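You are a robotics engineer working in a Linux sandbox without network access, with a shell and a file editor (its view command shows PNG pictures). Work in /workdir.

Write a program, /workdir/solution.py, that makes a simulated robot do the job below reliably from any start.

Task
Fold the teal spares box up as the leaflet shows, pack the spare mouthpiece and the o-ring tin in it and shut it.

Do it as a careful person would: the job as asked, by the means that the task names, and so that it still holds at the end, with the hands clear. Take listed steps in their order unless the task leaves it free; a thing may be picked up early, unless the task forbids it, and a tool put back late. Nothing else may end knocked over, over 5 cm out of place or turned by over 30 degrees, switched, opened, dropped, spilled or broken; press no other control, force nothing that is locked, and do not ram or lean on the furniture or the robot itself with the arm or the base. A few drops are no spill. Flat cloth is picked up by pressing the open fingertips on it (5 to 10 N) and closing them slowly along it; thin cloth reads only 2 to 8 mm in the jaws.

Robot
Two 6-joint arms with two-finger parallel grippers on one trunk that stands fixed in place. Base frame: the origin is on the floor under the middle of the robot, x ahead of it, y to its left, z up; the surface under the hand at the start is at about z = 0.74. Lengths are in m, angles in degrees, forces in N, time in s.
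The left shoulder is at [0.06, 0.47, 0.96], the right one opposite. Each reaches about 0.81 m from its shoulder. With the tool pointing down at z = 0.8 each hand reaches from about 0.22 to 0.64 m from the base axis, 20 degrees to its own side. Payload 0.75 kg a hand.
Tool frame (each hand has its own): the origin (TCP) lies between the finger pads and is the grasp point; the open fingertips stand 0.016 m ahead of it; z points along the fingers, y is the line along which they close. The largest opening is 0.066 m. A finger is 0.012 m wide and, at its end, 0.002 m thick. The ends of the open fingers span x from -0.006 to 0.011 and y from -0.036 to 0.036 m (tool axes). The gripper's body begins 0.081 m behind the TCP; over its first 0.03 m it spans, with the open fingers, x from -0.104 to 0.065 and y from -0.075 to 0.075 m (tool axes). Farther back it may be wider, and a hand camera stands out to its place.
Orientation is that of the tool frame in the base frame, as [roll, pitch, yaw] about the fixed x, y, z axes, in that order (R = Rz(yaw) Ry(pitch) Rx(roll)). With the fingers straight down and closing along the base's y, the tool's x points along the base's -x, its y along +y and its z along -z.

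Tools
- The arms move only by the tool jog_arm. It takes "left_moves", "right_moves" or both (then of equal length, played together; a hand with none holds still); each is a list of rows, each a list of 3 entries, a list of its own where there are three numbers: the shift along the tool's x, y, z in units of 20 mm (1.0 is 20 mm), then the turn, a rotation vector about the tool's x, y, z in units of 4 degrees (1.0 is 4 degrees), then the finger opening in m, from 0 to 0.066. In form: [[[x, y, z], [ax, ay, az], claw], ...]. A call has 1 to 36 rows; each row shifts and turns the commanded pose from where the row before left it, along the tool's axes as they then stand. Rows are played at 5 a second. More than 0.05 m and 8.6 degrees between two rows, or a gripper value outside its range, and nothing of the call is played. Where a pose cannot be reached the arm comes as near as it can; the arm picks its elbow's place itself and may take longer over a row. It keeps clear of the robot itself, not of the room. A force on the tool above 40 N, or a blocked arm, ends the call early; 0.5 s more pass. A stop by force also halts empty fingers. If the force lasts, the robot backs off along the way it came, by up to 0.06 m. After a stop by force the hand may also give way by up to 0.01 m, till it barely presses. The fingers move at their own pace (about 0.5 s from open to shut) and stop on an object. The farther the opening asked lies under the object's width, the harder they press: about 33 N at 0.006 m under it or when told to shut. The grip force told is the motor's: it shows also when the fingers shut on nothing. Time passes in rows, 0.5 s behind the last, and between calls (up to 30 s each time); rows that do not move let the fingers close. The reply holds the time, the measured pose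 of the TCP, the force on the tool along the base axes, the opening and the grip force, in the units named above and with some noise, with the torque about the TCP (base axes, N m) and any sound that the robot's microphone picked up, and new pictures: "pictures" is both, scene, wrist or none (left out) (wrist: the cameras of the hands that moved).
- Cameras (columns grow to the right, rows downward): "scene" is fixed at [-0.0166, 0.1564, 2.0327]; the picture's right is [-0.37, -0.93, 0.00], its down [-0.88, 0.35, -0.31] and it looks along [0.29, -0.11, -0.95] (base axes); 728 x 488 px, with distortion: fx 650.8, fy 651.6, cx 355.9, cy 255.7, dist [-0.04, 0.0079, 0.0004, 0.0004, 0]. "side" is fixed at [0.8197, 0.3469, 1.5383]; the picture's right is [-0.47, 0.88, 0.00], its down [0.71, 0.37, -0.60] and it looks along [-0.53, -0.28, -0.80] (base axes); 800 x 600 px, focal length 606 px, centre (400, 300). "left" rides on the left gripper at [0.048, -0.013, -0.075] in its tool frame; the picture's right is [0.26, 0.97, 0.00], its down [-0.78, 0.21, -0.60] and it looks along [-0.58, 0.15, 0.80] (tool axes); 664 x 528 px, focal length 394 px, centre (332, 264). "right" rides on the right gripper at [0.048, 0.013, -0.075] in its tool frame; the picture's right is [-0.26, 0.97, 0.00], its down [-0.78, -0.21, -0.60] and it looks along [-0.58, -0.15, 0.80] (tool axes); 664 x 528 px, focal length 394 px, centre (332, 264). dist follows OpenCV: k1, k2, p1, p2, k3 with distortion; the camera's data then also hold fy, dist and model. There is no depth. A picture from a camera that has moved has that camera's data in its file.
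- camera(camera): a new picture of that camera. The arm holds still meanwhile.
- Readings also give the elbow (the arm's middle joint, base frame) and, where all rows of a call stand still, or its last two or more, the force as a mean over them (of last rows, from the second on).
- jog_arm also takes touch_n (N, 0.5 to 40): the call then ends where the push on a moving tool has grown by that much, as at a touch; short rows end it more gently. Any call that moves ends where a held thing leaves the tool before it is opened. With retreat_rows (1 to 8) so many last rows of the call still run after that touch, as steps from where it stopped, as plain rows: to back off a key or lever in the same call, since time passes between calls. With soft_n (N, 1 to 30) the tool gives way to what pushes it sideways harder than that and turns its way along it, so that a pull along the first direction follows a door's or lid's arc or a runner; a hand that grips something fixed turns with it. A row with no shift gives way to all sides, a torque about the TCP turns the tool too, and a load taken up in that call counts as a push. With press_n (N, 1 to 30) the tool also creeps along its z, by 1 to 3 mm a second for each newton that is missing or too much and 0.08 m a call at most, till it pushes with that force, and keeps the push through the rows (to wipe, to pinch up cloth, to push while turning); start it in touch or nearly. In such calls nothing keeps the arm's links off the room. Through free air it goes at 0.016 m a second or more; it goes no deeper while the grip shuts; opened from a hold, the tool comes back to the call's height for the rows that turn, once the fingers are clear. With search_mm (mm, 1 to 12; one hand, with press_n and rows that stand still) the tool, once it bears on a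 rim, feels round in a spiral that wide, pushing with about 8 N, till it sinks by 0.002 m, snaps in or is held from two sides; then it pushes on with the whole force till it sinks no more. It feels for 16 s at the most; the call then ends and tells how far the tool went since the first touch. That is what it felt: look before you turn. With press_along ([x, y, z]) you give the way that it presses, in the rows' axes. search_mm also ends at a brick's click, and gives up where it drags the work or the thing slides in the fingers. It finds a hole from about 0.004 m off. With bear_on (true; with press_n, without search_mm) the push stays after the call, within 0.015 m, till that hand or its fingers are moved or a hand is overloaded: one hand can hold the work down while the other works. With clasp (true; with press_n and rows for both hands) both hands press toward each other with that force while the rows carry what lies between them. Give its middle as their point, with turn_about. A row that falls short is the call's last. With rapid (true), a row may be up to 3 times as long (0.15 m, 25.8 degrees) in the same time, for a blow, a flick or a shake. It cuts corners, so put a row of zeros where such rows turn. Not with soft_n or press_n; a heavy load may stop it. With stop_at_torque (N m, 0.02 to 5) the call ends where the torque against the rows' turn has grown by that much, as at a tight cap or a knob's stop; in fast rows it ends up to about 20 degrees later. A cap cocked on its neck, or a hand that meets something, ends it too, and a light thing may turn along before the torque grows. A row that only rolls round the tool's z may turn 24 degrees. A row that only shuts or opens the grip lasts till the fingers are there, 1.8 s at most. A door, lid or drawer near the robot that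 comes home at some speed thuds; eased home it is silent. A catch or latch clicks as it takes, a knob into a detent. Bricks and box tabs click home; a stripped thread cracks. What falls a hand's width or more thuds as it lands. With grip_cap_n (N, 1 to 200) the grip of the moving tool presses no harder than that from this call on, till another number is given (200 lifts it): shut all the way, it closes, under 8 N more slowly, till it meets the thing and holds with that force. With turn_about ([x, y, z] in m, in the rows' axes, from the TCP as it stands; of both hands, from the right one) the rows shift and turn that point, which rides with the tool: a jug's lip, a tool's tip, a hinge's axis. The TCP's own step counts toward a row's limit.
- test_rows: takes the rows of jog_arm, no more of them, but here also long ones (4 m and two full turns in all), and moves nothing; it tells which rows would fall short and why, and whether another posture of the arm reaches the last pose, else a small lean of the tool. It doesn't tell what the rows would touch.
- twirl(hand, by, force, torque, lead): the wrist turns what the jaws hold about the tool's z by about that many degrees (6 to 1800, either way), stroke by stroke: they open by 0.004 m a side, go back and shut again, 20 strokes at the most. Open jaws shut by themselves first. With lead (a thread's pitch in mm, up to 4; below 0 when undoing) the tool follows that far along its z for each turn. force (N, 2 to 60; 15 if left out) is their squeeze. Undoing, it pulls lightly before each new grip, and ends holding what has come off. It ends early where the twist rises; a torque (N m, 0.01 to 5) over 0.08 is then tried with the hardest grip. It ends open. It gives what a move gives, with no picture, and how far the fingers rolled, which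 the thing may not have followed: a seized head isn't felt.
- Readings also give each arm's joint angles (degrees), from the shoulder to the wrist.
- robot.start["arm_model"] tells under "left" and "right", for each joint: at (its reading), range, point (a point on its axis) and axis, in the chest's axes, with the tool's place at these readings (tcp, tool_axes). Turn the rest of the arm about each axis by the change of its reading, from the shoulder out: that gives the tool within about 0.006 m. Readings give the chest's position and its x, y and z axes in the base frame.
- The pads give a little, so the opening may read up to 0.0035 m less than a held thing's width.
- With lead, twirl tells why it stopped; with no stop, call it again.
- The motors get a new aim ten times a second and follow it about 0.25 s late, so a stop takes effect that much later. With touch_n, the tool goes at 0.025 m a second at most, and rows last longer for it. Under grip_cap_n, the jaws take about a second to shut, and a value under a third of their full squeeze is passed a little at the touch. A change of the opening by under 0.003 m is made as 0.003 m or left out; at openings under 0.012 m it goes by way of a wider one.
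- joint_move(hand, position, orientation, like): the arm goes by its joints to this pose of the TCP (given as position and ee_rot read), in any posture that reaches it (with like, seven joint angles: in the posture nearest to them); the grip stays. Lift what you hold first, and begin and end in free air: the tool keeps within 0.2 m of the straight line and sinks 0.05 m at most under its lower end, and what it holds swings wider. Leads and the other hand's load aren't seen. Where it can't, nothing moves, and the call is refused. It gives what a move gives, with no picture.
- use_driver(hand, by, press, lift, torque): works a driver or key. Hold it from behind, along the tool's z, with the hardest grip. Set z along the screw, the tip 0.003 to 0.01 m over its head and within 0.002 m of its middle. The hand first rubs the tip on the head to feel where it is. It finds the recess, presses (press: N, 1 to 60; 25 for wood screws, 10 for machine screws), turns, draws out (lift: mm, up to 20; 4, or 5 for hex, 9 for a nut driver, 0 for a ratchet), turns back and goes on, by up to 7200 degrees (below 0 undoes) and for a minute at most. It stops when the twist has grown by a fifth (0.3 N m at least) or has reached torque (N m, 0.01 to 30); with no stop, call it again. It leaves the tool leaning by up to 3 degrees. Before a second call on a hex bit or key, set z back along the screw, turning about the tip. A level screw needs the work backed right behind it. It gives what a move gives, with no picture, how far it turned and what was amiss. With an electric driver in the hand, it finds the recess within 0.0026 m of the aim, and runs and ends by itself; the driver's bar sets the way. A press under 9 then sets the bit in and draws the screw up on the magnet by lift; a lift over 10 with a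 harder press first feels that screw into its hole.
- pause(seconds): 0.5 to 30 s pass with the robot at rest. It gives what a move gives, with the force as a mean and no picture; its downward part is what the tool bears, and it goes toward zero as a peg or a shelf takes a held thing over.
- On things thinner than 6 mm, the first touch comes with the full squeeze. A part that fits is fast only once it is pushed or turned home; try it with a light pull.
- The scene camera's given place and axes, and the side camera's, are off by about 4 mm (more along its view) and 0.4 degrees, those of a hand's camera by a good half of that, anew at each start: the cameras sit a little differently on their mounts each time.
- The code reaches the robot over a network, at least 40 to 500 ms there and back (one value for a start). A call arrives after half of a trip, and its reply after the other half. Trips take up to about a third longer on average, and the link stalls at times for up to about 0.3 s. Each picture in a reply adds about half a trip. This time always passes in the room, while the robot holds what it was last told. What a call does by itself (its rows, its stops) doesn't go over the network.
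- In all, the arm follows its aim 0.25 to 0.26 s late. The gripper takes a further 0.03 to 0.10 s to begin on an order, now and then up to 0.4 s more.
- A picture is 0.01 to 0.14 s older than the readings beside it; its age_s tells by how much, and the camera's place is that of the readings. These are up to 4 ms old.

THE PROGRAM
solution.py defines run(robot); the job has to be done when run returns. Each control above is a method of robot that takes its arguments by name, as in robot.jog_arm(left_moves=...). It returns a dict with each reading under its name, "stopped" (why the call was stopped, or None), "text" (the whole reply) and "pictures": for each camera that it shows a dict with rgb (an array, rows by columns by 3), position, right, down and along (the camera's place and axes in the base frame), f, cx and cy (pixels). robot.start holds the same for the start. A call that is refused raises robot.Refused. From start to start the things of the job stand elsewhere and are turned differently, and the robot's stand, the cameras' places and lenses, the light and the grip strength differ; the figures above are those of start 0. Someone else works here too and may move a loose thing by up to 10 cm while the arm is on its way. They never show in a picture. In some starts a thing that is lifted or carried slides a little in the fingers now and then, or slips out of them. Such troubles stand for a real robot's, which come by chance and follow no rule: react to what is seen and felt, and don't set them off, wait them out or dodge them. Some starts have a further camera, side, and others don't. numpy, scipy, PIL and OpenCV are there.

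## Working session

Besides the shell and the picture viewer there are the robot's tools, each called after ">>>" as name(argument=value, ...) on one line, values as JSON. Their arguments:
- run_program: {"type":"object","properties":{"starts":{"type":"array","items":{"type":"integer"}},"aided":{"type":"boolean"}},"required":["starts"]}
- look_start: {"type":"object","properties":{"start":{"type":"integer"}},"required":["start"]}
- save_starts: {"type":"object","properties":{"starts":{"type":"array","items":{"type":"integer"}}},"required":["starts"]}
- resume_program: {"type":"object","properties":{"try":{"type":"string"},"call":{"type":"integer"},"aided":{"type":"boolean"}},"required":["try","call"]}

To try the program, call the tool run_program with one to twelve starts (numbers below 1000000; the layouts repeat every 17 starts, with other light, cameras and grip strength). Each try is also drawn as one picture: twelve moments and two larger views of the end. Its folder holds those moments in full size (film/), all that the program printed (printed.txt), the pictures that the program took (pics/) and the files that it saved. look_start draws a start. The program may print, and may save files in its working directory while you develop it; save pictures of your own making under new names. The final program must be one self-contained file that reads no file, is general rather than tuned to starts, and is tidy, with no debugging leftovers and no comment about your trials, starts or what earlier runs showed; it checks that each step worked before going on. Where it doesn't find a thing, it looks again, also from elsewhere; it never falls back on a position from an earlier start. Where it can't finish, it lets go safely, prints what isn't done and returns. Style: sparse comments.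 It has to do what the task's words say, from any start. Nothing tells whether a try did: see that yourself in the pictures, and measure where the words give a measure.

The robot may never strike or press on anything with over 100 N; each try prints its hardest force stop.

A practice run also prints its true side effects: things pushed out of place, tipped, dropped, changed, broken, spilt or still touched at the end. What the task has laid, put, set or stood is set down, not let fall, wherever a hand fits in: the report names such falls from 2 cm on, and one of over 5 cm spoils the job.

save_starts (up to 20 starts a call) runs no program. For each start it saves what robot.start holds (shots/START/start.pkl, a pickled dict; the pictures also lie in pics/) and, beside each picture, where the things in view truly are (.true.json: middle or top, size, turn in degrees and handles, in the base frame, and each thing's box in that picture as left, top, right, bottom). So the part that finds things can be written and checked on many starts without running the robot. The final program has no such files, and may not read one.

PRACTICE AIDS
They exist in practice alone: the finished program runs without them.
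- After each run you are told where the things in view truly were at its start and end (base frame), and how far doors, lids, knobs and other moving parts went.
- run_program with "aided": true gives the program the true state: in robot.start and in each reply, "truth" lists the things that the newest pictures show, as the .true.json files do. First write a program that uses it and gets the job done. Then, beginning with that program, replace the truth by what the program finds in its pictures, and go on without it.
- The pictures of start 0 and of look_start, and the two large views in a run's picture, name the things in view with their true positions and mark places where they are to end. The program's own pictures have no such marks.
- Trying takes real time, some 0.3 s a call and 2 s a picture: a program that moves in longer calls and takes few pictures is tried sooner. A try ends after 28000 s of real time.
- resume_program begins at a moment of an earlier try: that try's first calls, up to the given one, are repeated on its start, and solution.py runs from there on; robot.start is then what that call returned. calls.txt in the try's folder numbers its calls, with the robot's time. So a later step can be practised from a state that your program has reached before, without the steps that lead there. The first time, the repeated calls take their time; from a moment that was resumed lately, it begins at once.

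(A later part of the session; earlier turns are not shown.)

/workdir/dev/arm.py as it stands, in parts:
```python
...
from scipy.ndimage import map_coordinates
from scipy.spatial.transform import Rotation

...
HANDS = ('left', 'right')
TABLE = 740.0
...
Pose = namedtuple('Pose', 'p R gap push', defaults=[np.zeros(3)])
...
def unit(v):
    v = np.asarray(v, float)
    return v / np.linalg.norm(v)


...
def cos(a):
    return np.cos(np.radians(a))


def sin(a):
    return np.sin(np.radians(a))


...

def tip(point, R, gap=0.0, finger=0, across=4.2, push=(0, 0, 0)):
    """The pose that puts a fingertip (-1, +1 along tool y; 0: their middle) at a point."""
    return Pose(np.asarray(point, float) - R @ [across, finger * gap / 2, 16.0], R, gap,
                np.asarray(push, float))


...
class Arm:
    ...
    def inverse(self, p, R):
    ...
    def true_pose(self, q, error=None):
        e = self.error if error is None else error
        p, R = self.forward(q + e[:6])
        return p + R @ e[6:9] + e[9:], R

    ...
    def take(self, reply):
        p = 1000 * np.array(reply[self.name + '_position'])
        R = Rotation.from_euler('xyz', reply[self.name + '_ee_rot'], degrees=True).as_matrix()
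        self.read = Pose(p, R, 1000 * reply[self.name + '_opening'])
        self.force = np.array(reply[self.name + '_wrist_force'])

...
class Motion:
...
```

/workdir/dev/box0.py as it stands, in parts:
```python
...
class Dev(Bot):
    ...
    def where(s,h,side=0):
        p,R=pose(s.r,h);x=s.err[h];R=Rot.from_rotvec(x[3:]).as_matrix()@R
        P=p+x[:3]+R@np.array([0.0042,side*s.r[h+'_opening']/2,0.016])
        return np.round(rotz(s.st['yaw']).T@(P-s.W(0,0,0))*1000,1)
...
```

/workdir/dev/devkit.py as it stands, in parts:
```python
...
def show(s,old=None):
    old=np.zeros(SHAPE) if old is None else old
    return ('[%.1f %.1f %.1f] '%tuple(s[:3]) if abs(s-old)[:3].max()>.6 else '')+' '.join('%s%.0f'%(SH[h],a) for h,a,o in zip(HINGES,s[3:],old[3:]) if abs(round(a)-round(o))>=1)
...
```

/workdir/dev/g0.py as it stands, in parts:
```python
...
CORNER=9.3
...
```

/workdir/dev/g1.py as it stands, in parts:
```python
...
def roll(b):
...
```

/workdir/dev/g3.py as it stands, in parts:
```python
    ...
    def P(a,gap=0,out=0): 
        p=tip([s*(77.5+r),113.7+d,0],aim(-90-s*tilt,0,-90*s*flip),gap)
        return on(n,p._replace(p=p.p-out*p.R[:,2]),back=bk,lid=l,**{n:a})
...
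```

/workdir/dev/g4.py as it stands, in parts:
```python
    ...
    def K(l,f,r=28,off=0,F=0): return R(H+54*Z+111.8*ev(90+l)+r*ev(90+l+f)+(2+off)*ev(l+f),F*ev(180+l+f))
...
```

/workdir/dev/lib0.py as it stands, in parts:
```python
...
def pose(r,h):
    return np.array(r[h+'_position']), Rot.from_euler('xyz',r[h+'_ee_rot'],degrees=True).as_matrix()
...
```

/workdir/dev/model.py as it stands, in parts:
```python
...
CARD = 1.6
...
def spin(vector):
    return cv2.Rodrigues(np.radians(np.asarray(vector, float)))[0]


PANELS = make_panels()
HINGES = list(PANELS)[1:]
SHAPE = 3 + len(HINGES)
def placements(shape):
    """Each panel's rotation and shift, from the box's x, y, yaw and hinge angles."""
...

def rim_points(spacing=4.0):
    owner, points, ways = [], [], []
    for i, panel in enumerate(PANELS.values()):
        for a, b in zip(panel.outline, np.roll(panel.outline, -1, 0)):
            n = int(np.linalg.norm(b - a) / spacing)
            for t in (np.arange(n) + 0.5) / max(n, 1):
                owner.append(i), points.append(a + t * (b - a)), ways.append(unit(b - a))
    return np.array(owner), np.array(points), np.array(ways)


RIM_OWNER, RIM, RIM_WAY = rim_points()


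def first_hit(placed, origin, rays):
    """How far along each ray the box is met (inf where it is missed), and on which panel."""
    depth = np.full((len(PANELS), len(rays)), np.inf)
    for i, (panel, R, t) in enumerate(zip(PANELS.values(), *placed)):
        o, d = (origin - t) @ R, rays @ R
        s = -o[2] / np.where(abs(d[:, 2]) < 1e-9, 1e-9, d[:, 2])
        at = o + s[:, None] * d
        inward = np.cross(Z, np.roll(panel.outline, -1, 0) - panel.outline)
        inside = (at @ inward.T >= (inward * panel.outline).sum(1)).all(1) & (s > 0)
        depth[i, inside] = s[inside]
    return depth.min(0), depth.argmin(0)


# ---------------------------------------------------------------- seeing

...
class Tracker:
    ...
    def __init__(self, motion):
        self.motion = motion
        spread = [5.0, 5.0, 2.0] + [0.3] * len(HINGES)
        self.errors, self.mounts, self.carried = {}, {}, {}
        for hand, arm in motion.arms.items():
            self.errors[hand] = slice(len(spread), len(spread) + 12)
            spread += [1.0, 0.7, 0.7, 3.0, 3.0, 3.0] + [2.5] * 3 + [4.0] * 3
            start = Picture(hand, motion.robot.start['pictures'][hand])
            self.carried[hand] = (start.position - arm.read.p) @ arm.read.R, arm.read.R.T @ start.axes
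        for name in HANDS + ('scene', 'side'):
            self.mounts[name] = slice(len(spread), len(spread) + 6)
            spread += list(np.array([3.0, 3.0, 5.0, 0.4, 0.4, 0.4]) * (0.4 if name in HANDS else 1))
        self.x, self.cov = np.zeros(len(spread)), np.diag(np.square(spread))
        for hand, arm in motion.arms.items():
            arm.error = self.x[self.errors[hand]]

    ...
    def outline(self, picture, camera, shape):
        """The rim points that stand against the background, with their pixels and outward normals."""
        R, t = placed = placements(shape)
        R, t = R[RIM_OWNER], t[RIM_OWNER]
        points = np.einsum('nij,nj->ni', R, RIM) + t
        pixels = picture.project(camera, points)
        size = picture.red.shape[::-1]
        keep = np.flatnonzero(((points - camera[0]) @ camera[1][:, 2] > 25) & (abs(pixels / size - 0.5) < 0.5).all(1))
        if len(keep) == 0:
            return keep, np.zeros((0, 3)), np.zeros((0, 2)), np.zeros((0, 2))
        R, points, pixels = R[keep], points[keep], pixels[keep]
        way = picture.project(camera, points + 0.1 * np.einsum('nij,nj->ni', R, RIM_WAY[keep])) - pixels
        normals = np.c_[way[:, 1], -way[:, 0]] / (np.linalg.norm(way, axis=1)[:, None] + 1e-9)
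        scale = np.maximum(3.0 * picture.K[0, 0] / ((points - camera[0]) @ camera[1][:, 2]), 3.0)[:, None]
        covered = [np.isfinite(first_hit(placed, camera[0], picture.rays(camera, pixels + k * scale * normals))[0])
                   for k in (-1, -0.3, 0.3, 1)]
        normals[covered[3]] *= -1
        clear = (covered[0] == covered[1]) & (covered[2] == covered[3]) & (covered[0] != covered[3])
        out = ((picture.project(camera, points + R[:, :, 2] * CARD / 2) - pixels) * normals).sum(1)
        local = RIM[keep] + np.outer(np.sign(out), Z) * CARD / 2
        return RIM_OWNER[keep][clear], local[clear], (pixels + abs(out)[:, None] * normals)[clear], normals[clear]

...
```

```bash
cd /workdir; mkdir -p src old; cp -r dev old/dev1
sed -e 's/across=4.2/across=3.5/' dev/arm.py > src/a_arm.py
python3 - <<'E'
m=open('/workdir/dev/model.py').read()
box=m[:m.index('# ---------------------------------------------------------------- seeing')]
a=box.index('def rim_points'); b=box.index('def first_hit')
box=box[:a]+box[b:].rstrip()+'''


def rim_points(spacing=4.0):
    """Points along all outlines: their panel, place, direction and whether the card is cut there."""
    owner, points, ways = [], [], []
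    for i, panel in enumerate(PANELS.values()):
        for a, b in zip(panel.outline, np.roll(panel.outline, -1, 0)):
            n = int(np.linalg.norm(b - a) / spacing)
            for t in (np.arange(n) + 0.5) / max(n, 1):
                owner.append(i), points.append(a + t * (b - a)), ways.append(unit(b - a))
    beyond = np.array(points) + 2 * np.cross(ways, Z) - Z
    cut = np.isinf(first_hit(placements(np.zeros(SHAPE)), Z * (TABLE + CARD / 2 + 1), beyond))
    return np.array(owner), np.array(points), np.array(ways), cut


RIM_OWNER, RIM, RIM_WAY, RIM_CUT = rim_points()


def on(panel, pose, **angles):
    """A pose given on the flat blank, carried along with its panel."""
    R, t = (m[list(PANELS).index(panel)] for m in placements([0, 0, 0] + [angles.get(h, 0) for h in HINGES]))
    return Pose(R @ pose.p + t - TABLE * Z, R @ pose.R, pose.gap, R @ pose.push)
'''
box=box.replace('"""How far along each ray the box is met (inf where it is missed), and on which panel."""','"""How far along each ray the box is met; inf where it is missed."""').replace('return depth.min(0), depth.argmin(0)','return depth.min(0)')
open('/workdir/src/b_box.py','w').write(box)
E
cat > src/c_see.py <<'E'


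# ---------------------------------------------------------------- seeing

FINGER = np.array([[-14.0, 36.1, -20], [-1.7, 33, 16], [8.7, 33, 16], [15.8, 49, -20]])


def table_grid(low, high, step, height=0.0):
    xs, ys = (np.arange(a, b, step) for a, b in zip(low, high))
    return np.stack(np.broadcast_arrays(xs[:, None], ys, TABLE + height), -1)


def nudged(camera, change):
    return camera[0] + camera[1] @ change[:3], camera[1] @ spin(change[3:])


class Picture:
    def __init__(self, name, data):
        self.name = name
        self.position = 1000 * np.array(data['position'])
        self.axes = Rotation.from_matrix(np.c_[data['right'], data['down'], data['along']]).as_matrix()
        self.K = np.array([[data['f'], 0, data['cx']], [0, data.get('fy', data['f']), data['cy']], [0, 0, 1.0]])
        self.dist = np.array(data.get('dist', np.zeros(5)), float)
        colour = np.array(data['rgb'], np.float32)
        self.red, green, blue = np.moveaxis(colour, 2, 0)
        self.teal = (green + blue - 2 * self.red) / (green + blue + 40)
        self.orange = np.minimum(self.red - green, self.red - blue - 20) / (self.red + 20)
        self.light = colour.max(2)
        self.dark = 0.2 * np.percentile(self.light, 85) + 10

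    def project(self, camera, points):
        q = (points - camera[0]) @ camera[1]
        x, y = (q[..., i] / np.maximum(q[..., 2], 1.0) for i in (0, 1))
        k1, k2, p1, p2, k3 = self.dist
        r2 = np.minimum(x * x + y * y, 2.0)
        k = 1 + r2 * (k1 + r2 * (k2 + r2 * k3))
        x, y = x * k + 2 * p1 * x * y + p2 * (r2 + 2 * x * x), y * k + p1 * (r2 + 2 * y * y) + 2 * p2 * x * y
        return np.stack([x, y], -1) * np.diag(self.K)[:2] + self.K[:2, 2]

    def across(self, camera, points, ways):
        """The points' pixels and the normals of the lines through them."""
        pixels = self.project(camera, points)
        way = self.project(camera, points + 0.1 * ways) - pixels
        return pixels, np.c_[way[:, 1], -way[:, 0]] / (np.linalg.norm(way, axis=1)[:, None] + 1e-9)

    def rays(self, camera, pixels):
        flat = cv2.undistortPoints(np.asarray(pixels, float).reshape(-1, 1, 2), self.K, self.dist)[:, 0]
        return np.c_[flat, np.ones(len(flat))] @ camera[1].T

    @staticmethod
    def sample(plane, pixels):
        return map_coordinates(plane, [pixels[..., 1] - 0.5, pixels[..., 0] - 0.5], order=1, cval=np.nan)

    def scan(self, pixels, normals, reach, *planes):
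        steps = np.arange(-np.ceil(reach) - 4, np.ceil(reach) + 4.1, 0.5)
        line = pixels[:, None] + steps[None, :, None] * normals[:, None]
        return steps, *(self.sample(plane, line) for plane in planes)

    @staticmethod
    def centre(steps, weight, best):
        """The weighted middle of the 6 px around each line's best step."""
        window = best[:, None] + np.arange(2, 14)
        weight = np.clip(np.nan_to_num(np.take_along_axis(weight, window, 1)), 0, None) ** 2
        return (weight * steps[window]).sum(1) / (weight.sum(1) + 1e-9)

    def box_edges(self, pixels, normals, inner, reach):
        """How far along each normal the teal ends or, inside the box's outline, a brown cut edge lies."""
        steps, teal, light, red = self.scan(pixels, normals, reach.max(), self.teal, self.light, self.red)
        before, at, after = teal[:, 2:-14], teal[:, 8:-8], teal[:, 14:-2]
        rim = (before - after) * (light[:, 14:-2] > 1.8 * self.dark) * (after < 0.15)
        cut = 1.5 * (np.minimum(teal[:, :-16], teal[:, 16:]) - at) * (red[:, 8:-8] > red[:, :-16] + red[:, 16:] / 4)
        strength = np.nan_to_num(np.where(inner[:, None], cut, rim)) * (light[:, 2:-14] > self.dark)
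        far = abs(steps[8:-8]) / reach[:, None]
        strength[far > 1] = 0
        best = (strength * (1 - 0.3 * far)).argmax(1)
        floor = np.take_along_axis(red, best[:, None] + [0, 16], 1).max(1)[:, None]
        offset = np.where(inner, self.centre(steps, red - floor, best), self.centre(steps + 0.25, np.diff(red), best))
        middle = len(steps) // 2
        visible = ((teal > 0.2) | (light > 1.8 * self.dark))[:, [middle - 8, middle + 8]].all(1)
        return offset, strength.max(1) > 0.2, visible

    def mount_error(self, mount):
        """How a hand's camera sits off its mount, from the outlines of the open fingers; None if they don't show."""
        points, ways = np.array([(a + t * (b - a), s * unit(b - a)) for s in (1, -1)
                                 for a, b in zip(FINGER[:-1] * [1, s, 1], FINGER[1:] * [1, s, 1])
                                 for t in np.linspace(0.2, 0.85, 8)]).transpose(1, 0, 2)
        change = np.zeros(6)
        for reach in (28, 12, 5, 3):
            pixels, normals = self.across(nudged(mount, change), points, ways)
            steps, light = self.scan(pixels, normals, reach, self.light)
            rise = np.nan_to_num((light[:, 12:-4] - light[:, 4:-12]) / (light[:, 4:-12] + 30))
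            found = rise.max(1) > 0.5
            edges = pixels + self.centre(steps + 0.25, np.diff(light), rise.argmax(1))[:, None] * normals

            def misses(change):
                miss = ((self.project(nudged(mount, change), points) - edges) * normals).sum(1)
                return np.r_[miss * found, change / [4, 4, 4, 0.4, 0.4, 0.4]]

            change = least_squares(misses, change, loss='soft_l1').x
        return change if (abs(misses(change)[:-6][found]) < 1).sum() > 0.75 * len(points) else None

    def find_mouthpiece(self, camera, low, high):
        """The orange lump's middle and the heading of its line of symmetry."""
        grid = table_grid(low, high, 1.0, 10.0)
        mask = np.nan_to_num(self.sample(self.orange, self.project(camera, grid))) > 0.25
        count, labels, stats, middles = cv2.connectedComponentsWithStats(mask.astype(np.uint8))
        lumps = [i for i in range(1, count) if 600 < stats[i, 4] < 2400 and max(stats[i, 2:4]) < 70]
        if not lumps:
            return None
        lump = max(lumps, key=lambda i: stats[i, 4])
        middle, cells = middles[lump][::-1], np.argwhere(labels == lump)

        def symmetry(heading):
            normal = np.array([-sin(heading), cos(heading)])
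            mirrored = cells - 2 * np.outer((cells - middle) @ normal, normal)
            return map_coordinates((labels == lump) * 1.0, mirrored.T, order=1).sum()

        return np.r_[grid[0, 0, :2] + middle, max(range(-90, 90, 4), key=symmetry)]

    def find_tin(self, camera, low, high):
        """The middle of a light disc of the tin's size."""
        grid = table_grid(low, high, 1.0, 17.0)
        view = self.sample(self.red, self.project(camera, grid))
        slope = np.nan_to_num(np.gradient(cv2.GaussianBlur(np.log(view + 20), (0, 0), 1.0)))
        slope /= np.hypot(*slope) + 0.012
        score = 0
        for angle in range(0, 360, 10):
            outward = np.array([cos(angle), sin(angle)])
            fit = abs(np.tensordot(outward, slope, 1)) - abs(np.tensordot(outward[::-1] * [-1, 1], slope, 1))
            score = score + np.roll(fit, -np.round(22.3 * outward).astype(int), (0, 1)) / 36
        score *= cv2.blur((view > 2.2 * self.dark).astype(np.float32), (31, 31)) > 0.75
        best = np.unravel_index(score.argmax(), score.shape)
        return np.r_[grid[best][:2], 0] if score[best] > 0.27 else None


class Tracker:
    """One Gaussian estimate of the box's place and hinges and of the errors of the arms and cameras."""

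    def __init__(self, motion):
        self.arms = motion.arms
        spread = [5.0, 5.0, 2.0] + [0.3] * len(HINGES)
        self.errors, self.mounts, self.carried = {}, {}, {}
        for hand, arm in self.arms.items():
            self.errors[hand] = slice(len(spread), len(spread) + 12)
            spread += [1.0, 0.7, 0.7, 3.0, 3.0, 3.0] + [2.5] * 3 + [4.0] * 3
            start = Picture(hand, motion.robot.start['pictures'][hand])
            self.carried[hand] = (start.position - arm.read.p) @ arm.read.R, arm.read.R.T @ start.axes
        for name in HANDS + ('scene',):
            self.mounts[name] = slice(len(spread), len(spread) + 6)
            spread += [0.3, 0.3, 0.3, 0.1, 0.1, 0.1] if name in HANDS else [3.0, 3.0, 5.0, 0.4, 0.4, 0.4]
        self.x, self.cov = np.zeros(len(spread)), np.diag(np.square(spread))
        for hand, arm in self.arms.items():
            arm.error = self.x[self.errors[hand]]

    def __getitem__(self, hinge):
        return self.x[3 + HINGES.index(hinge)]

    @property
    def place(self):
        return self.x[:3].copy()

    def set(self, index, value, spread):
        self.x[index] = value
        self.cov[index, :] = self.cov[:, index] = 0
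        self.cov[index, index] = spread ** 2

    def expect(self, angles, spread=8.0):
        for hinge, angle in angles.items():
            self.set(3 + HINGES.index(hinge), angle, spread)

    def moved_to(self, place, spread=5.0):
        for index, value in enumerate(place):
            self.set(index, value, spread * (1, 1, 0.4)[index])

    def age(self, shift):
        drift = np.zeros(len(self.x))
        drift[:SHAPE] = shift * np.array([1, 1, 0.5] + [0.25] * len(HINGES))
        for errors in self.errors.values():
            drift[errors] = [0.02] * 3 + [0.1] * 3 + [0.05] * 3 + [0.2] * 3
        self.cov += np.diag(drift ** 2)

    def camera(self, picture, x=None):
        x = self.x if x is None else x
        p, R = picture.position, picture.axes
        if picture.name in HANDS:
            arm, (offset, axes) = self.arms[picture.name], self.carried[picture.name]
            p, R = arm.true_pose(arm.inverse(p - R @ axes.T @ offset, R @ axes.T), x[self.errors[picture.name]])
            p, R = p + R @ offset, R @ axes
        return nudged((p, R), x[self.mounts[picture.name]])

    def search(self, pictures):
        """Puts the box where its shape covers most teal and least else."""
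        step, half = 4.0, 76
        grid = table_grid((100, -600), (750, 600), step)
        views = []
        for picture in pictures:
            camera = self.camera(picture)
            teal, light = (picture.sample(plane, picture.project(camera, grid))
                           for plane in (picture.teal, picture.light))
            views.append((camera[0], np.where(teal > 0.2, 1, -1 * (light > 2.2 * picture.dark)).astype(np.float32)))
        best, middle = (-np.inf, None), np.r_[self.x[:2], TABLE]
        for yaw in range(-180, 180, 3):
            placed, score = placements(np.r_[middle[:2], yaw, self.x[3:SHAPE]]), 0
            for eye, evidence in views:
                mask = np.zeros((2 * half + 1,) * 2, np.float32)
                for panel, R, t in zip(PANELS.values(), *placed):
                    rays = panel.outline @ R.T + t - eye
                    shadow = eye + rays * (TABLE - eye[2]) / np.minimum(rays[:, 2:], -20) - middle
                    cv2.fillConvexPoly(mask, np.round(shadow[:, 1::-1] / step + half).astype(np.int32), 1)
                kernel = 2 * mask - cv2.dilate(mask, np.ones((9, 9)))
                score = score + cv2.filter2D(evidence, -1, kernel, borderType=cv2.BORDER_CONSTANT)
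            cell = np.unravel_index(score.argmax(), score.shape)
            best = max(best, (score[cell], (*grid[cell][:2], yaw)))
        self.moved_to(best[1])

    def edges(self, picture, camera, shape):
        """The rim points that should show: against the background or, as cut edges, against the box itself."""
        placed = placements(shape)
        R, t = (m[RIM_OWNER] for m in placed)
        points, ways = np.einsum('nij,nj->ni', R, RIM) + t, np.einsum('nij,nj->ni', R, RIM_WAY)
        pixels, normals = picture.across(camera, points, ways)
        depth = np.maximum((points - camera[0]) @ camera[1][:, 2], 1)
        scale = np.maximum(3.0 * picture.K[0, 0] / depth, 3.0)[:, None]
        hits = np.array([first_hit(placed, camera[0], picture.rays(camera, pixels + k * scale * normals))
                         for k in (-1, -0.3, 0.3, 1)])
        covered = np.isfinite(hits)
        normals[covered[3]] *= -1
        rim = (covered[0] == covered[1]) & (covered[2] == covered[3]) & (covered[0] != covered[3])
        sight = (camera[0] - points) / np.linalg.norm(camera[0] - points, axis=1)[:, None]
        facing = (np.cross(ways, R[:, :, 2]) * sight).sum(1)
        inner = RIM_CUT & covered.all(0) & (hits[1:3].min(0) > depth - 3) & (hits[1:3].max(0) > depth + 8)
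        inner &= facing * CARD * picture.K[0, 0] / depth > 1.2
        out = ((picture.project(camera, points + R[:, :, 2] * CARD / 2) - pixels) * normals).sum(1) * rim
        keep = (rim | inner) & (depth > 25) & (abs(pixels / picture.red.shape[::-1] - 0.5) < 0.49).all(1)
        local = RIM + np.outer(np.sign(out), Z) * CARD / 2
        return [a[keep] for a in (RIM_OWNER, local, pixels + abs(out)[:, None] * normals, normals, inner)]

    def linearise(self, picture, z):
        """The edges, and how they move with the estimate and with this picture's own wobble (the last six of z)."""
        def view(z):
            return nudged(self.camera(picture, z), z[-6:])

        def points(z):
            R, t = placements(z[:SHAPE])
            return np.einsum('nij,nj->ni', R[owner], local) + t[owner]

        camera, index, eps = view(z), np.arange(len(z)), 0.01
        owner, local, pixels, normals, inner = self.edges(picture, camera, z[:SHAPE])
        J, world = np.zeros((len(owner), len(z))), points(z)
        here = picture.project(camera, world)
        for i in np.r_[:SHAPE, index[self.errors.get(picture.name, slice(0))], index[self.mounts[picture.name]],
                       index[-6:]]:
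            other = z + eps * (index == i)
            there = picture.project(camera, points(other)) if i < SHAPE else picture.project(view(other), world)
            J[:, i] = ((there - here) * normals).sum(1) / eps
        return pixels, normals, inner, J

    def fit(self, pictures):
        """The estimate fitted to the pictures, after the counts of edge points that agree and that don't."""
        n = len(self.x)
        wobbles = np.concatenate([[0.5] * 3 + [0.15] * 3 if p.name in HANDS else [0.2] * 3 + [0.02] * 3
                                  for p in pictures])
        prior = np.diag(np.r_[np.zeros(n), wobbles ** 2])
        prior[:n, :n] = self.cov
        stiffness, mean = np.linalg.inv(prior), np.r_[self.x, np.zeros(len(wobbles))]
        z = mean.copy()
        for limit in (60, 40, 25, 15, 10, 6, 4, 3):
            parts = [(np.zeros((0, len(z))), [], [], np.zeros(0, bool), np.zeros(0, bool))]
            for k, picture in enumerate(pictures):
                own = np.r_[:n, n + 6 * k:n + 6 * k + 6]
                pixels, normals, inner, J = self.linearise(picture, z[own])
                if len(J):
                    reach = np.clip(3 * np.sqrt(((J @ prior[np.ix_(own, own)]) * J).sum(1)) + 2, 3, limit)
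                    miss, found, visible = picture.box_edges(pixels, normals, inner, reach)
                    parts.append((J @ np.eye(len(z))[own], miss, reach, found, visible & ~inner))
            J, miss, reach, found, visible = map(np.concatenate, zip(*parts))
            step, noise = np.zeros(len(z)), np.maximum(reach / 4, 0.8)
            for _ in range(4):
                weight = found / (noise ** 2 + (miss - J @ step) ** 2) * noise / (noise + abs(miss - J @ step) / 2)
                total = stiffness + (J.T * weight) @ J
                step = np.linalg.solve(total, J.T @ (weight * miss) + stiffness @ (mean - z))
            z += step
        agree = found & (abs(miss - J @ step) < 1.5)
        return agree.sum(), (visible & ~agree).sum(), z[:n], np.linalg.inv(total)[:n, :n]

    def update(self, pictures, outcomes=()):
        """Tries each outcome (hinge angles) and keeps the best fit; False if even that one is poor."""
        x, cov, fits = self.x.copy(), self.cov.copy(), []
        for angles in outcomes or [{}]:
            self.expect(angles)
            fits.append((*self.fit(pictures), self.x.copy(), self.cov))
            self.x[:], self.cov = x, cov.copy()
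        agree, disagree, *estimates = max(fits, key=lambda fit: fit[0] - fit[1])
        good = agree > max(25, 1.5 * disagree)
        self.x[:], self.cov = estimates[:2] if good else estimates[2:]
        for arm in self.arms.values():
            arm.goal = Pose(*arm.true_pose(arm.joints), *arm.goal[2:])
        return good
E
sed -i 's/^from scipy.spatial.transform import Rotation/from scipy.optimize import least_squares\nfrom scipy.spatial.transform import Rotation/' src/a_arm.py
cat > tmp/lib.py <<'E'
import numpy as np,pickle,json,glob,time
exec(''.join(open('/workdir/src/%s.py'%n).read() for n in('a_arm','b_box','c_see')))
np.set_printoptions(precision=1,suppress=True,linewidth=200)
def load(n): return pickle.load(open(f'/workdir/shots/{n}/start.pkl','rb'))
def truth(n,c='scene'):
    d=json.load(open(f'/workdir/shots/{n}/pics/000_{c}.true.json')); return {t['name']:t for t in (d['things'] if isinstance(d,dict) else d)}
class R_:
    def __init__(s,st): s.start=st
E
python3 - <<'E'
exec(open('/workdir/tmp/lib.py').read())
for n in range(17):
    st=load(n); m=Motion(R_(st)); k=Tracker(m); P=[Picture(c,st['pictures'][c]) for c in('scene','left','right')]; T=truth(n); b=T['teal spares box']
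    t0=time.time(); k.x[:2]=350,0; k.search(P[:1]); s=k.place-np.r_[1000*np.array(b['centre'][:2]),b['yaw']]; t1=time.time()
    me=[p.mount_error(k.carried[p.name]) for p in P[1:]]
    for p,e in zip(P[1:],me):
        if e is not None: k.x[k.mounts[p.name]]=e
    k.update(P[:1]); f=k.fit(P); g=k.update(P); t2=time.time()
    o=''
    for p in P:
        for name,fn in(('o-ring tin',p.find_tin),('spare mouthpiece',p.find_mouthpiece)):
            r=fn(k.camera(p),(180,-520),(640,560)); tt={**truth(n,'side'),**T,**truth(n,'left'),**truth(n,'right')}[name]
            o+=' -' if r is None else ' %.0f'%np.linalg.norm(r[:2]-1000*np.array(tt['centre'][:2]))+('(%.0f)'%((r[2]-tt['yaw'])%180-90) if 'mouth' in name else '')
        o+=' |'
    print(n,s,[e is not None for e in me],f[:2],g,k.place-np.r_[1000*np.array(b['centre'][:2]),b['yaw']],o,'%.1f %.1f %.1f'%(t1-t0,t2-t1,time.time()-t2))
E
```

```text
0 [ 1. -1.  0.] [True, True] (np.int64(449), np.int64(59)) True [ 0.9 -1.2 -0.6]  3 2(2) | 535 3(-2) | 3 - | 0.3 0.8 0.7
1 [ 2.  2. -2.] [True, True] (np.int64(460), np.int64(149)) True [5.2 1.  0.3]  4 6(-2) | 532 6(2) | 5 - | 0.3 0.8 0.6
2 [ 3.  8. -1.] [True, True] (np.int64(498), np.int64(120)) True [3.6 3.9 0.2]  237 6(0) | - - | 4 - | 0.3 0.8 0.5
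3 [-5. -2. -1.] [True, True] (np.int64(521), np.int64(83)) True [-1.1 -3.7 -0.1]  198 - | 524 1(0) | 6 - | 0.3 0.9 0.6
4 [-4.  5.  0.] [True, True] (np.int64(521), np.int64(48)) True [-1.8  2.   0.1]  68 4(-2) | 561 4(-2) | 3 - | 0.3 0.8 0.5
5 [-11.  -2.  -1.] [True, True] (np.int64(356), np.int64(111)) True [-5.8  2.  -0.2]  6 5(1) | 522 4(1) | 6 862(77) | 0.3 0.8 0.6
6 [9. 4. 0.] [True, True] (np.int64(498), np.int64(45)) True [ 9.3  4.  -0.1]  11 10(-1) | 536 10(-1) | 11 - | 0.3 0.8 0.6
7 [ 8. 13.  1.] [True, True] (np.int64(482), np.int64(59)) True [6.2 8.1 0.8]  12 14(45) | 542 12(1) | 12 - | 0.3 0.8 0.6
8 [-2. -6.  1.] [True, True] (np.int64(734), np.int64(66)) True [-3.7 -0.9  0.1]  4 3(-1) | 534 4(-1) | 4 - | 0.3 0.8 0.5
9 [12.  2. -1.] [True, True] (np.int64(395), np.int64(128)) True [ 8.2  0.5 -0.2]  8 9(0) | 533 - | 7 - | 0.3 0.8 0.5
10 [-1.  0.  0.] [True, True] (np.int64(497), np.int64(71)) True [-1.   1.  -0.3]  1 7(49) | - 2(1) | 0 - | 0.3 0.8 0.6
11 [-1.  3.  1.] [True, True] (np.int64(489), np.int64(50)) True [1.  1.3 0.4]  1 4(-2) | 539 3(-2) | 168 - | 0.3 0.8 0.6
12 [-13.  -1.   0.] [True, True] (np.int64(470), np.int64(145)) True [-6.6 -0.5 -0.9]  9 6(0) | 395 6(0) | 9 - | 0.3 0.8 0.6
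13 [ -2. -11.   0.] [True, True] (np.int64(446), np.int64(52)) True [-1.6 -5.5 -0.6]  6 - | 477 9(47) | 5 - | 0.3 0.8 0.6
14 [-4.  5.  0.] [True, True] (np.int64(528), np.int64(53)) True [-0.6  6.5 -0.3]  574 19(-82) | 570 8(-2) | 6 - | 0.3 0.8 0.5
15 [9. 4. 1.] [True, True] (np.int64(600), np.int64(47)) True [5.5 3.5 0.2]  7 10(-1) | 564 9(-1) | 6 - | 0.3 0.8 0.6
16 [-4. -3.  0.] [True, True] (np.int64(575), np.int64(28)) True [ 1.3 -4.   0.2]  5 3(-1) | 549 3(-1) | 5 - | 0.3 0.8 0.6
```

```bash
cd /workdir; wc -l src/* dev/*
```

```text
   226 src/a_arm.py
    96 src/b_box.py
   298 src/c_see.py
   225 dev/arm.py
   148 dev/box0.py
    83 dev/devkit.py
    67 dev/dry.py
    26 dev/e1.py
    24 dev/e2.py
    15 dev/e3.py
    22 dev/e4.py
    22 dev/e5.py
    19 dev/f1.py
    10 dev/f2.py
     9 dev/f3.py
    11 dev/f4.py
     7 dev/f5.py
    17 dev/f6.py
    77 dev/g0.py
    37 dev/g1.py
    54 dev/g2.py
    34 dev/g3.py
    29 dev/g4.py
   102 dev/lib0.py
   259 dev/model.py
  1917 total
```

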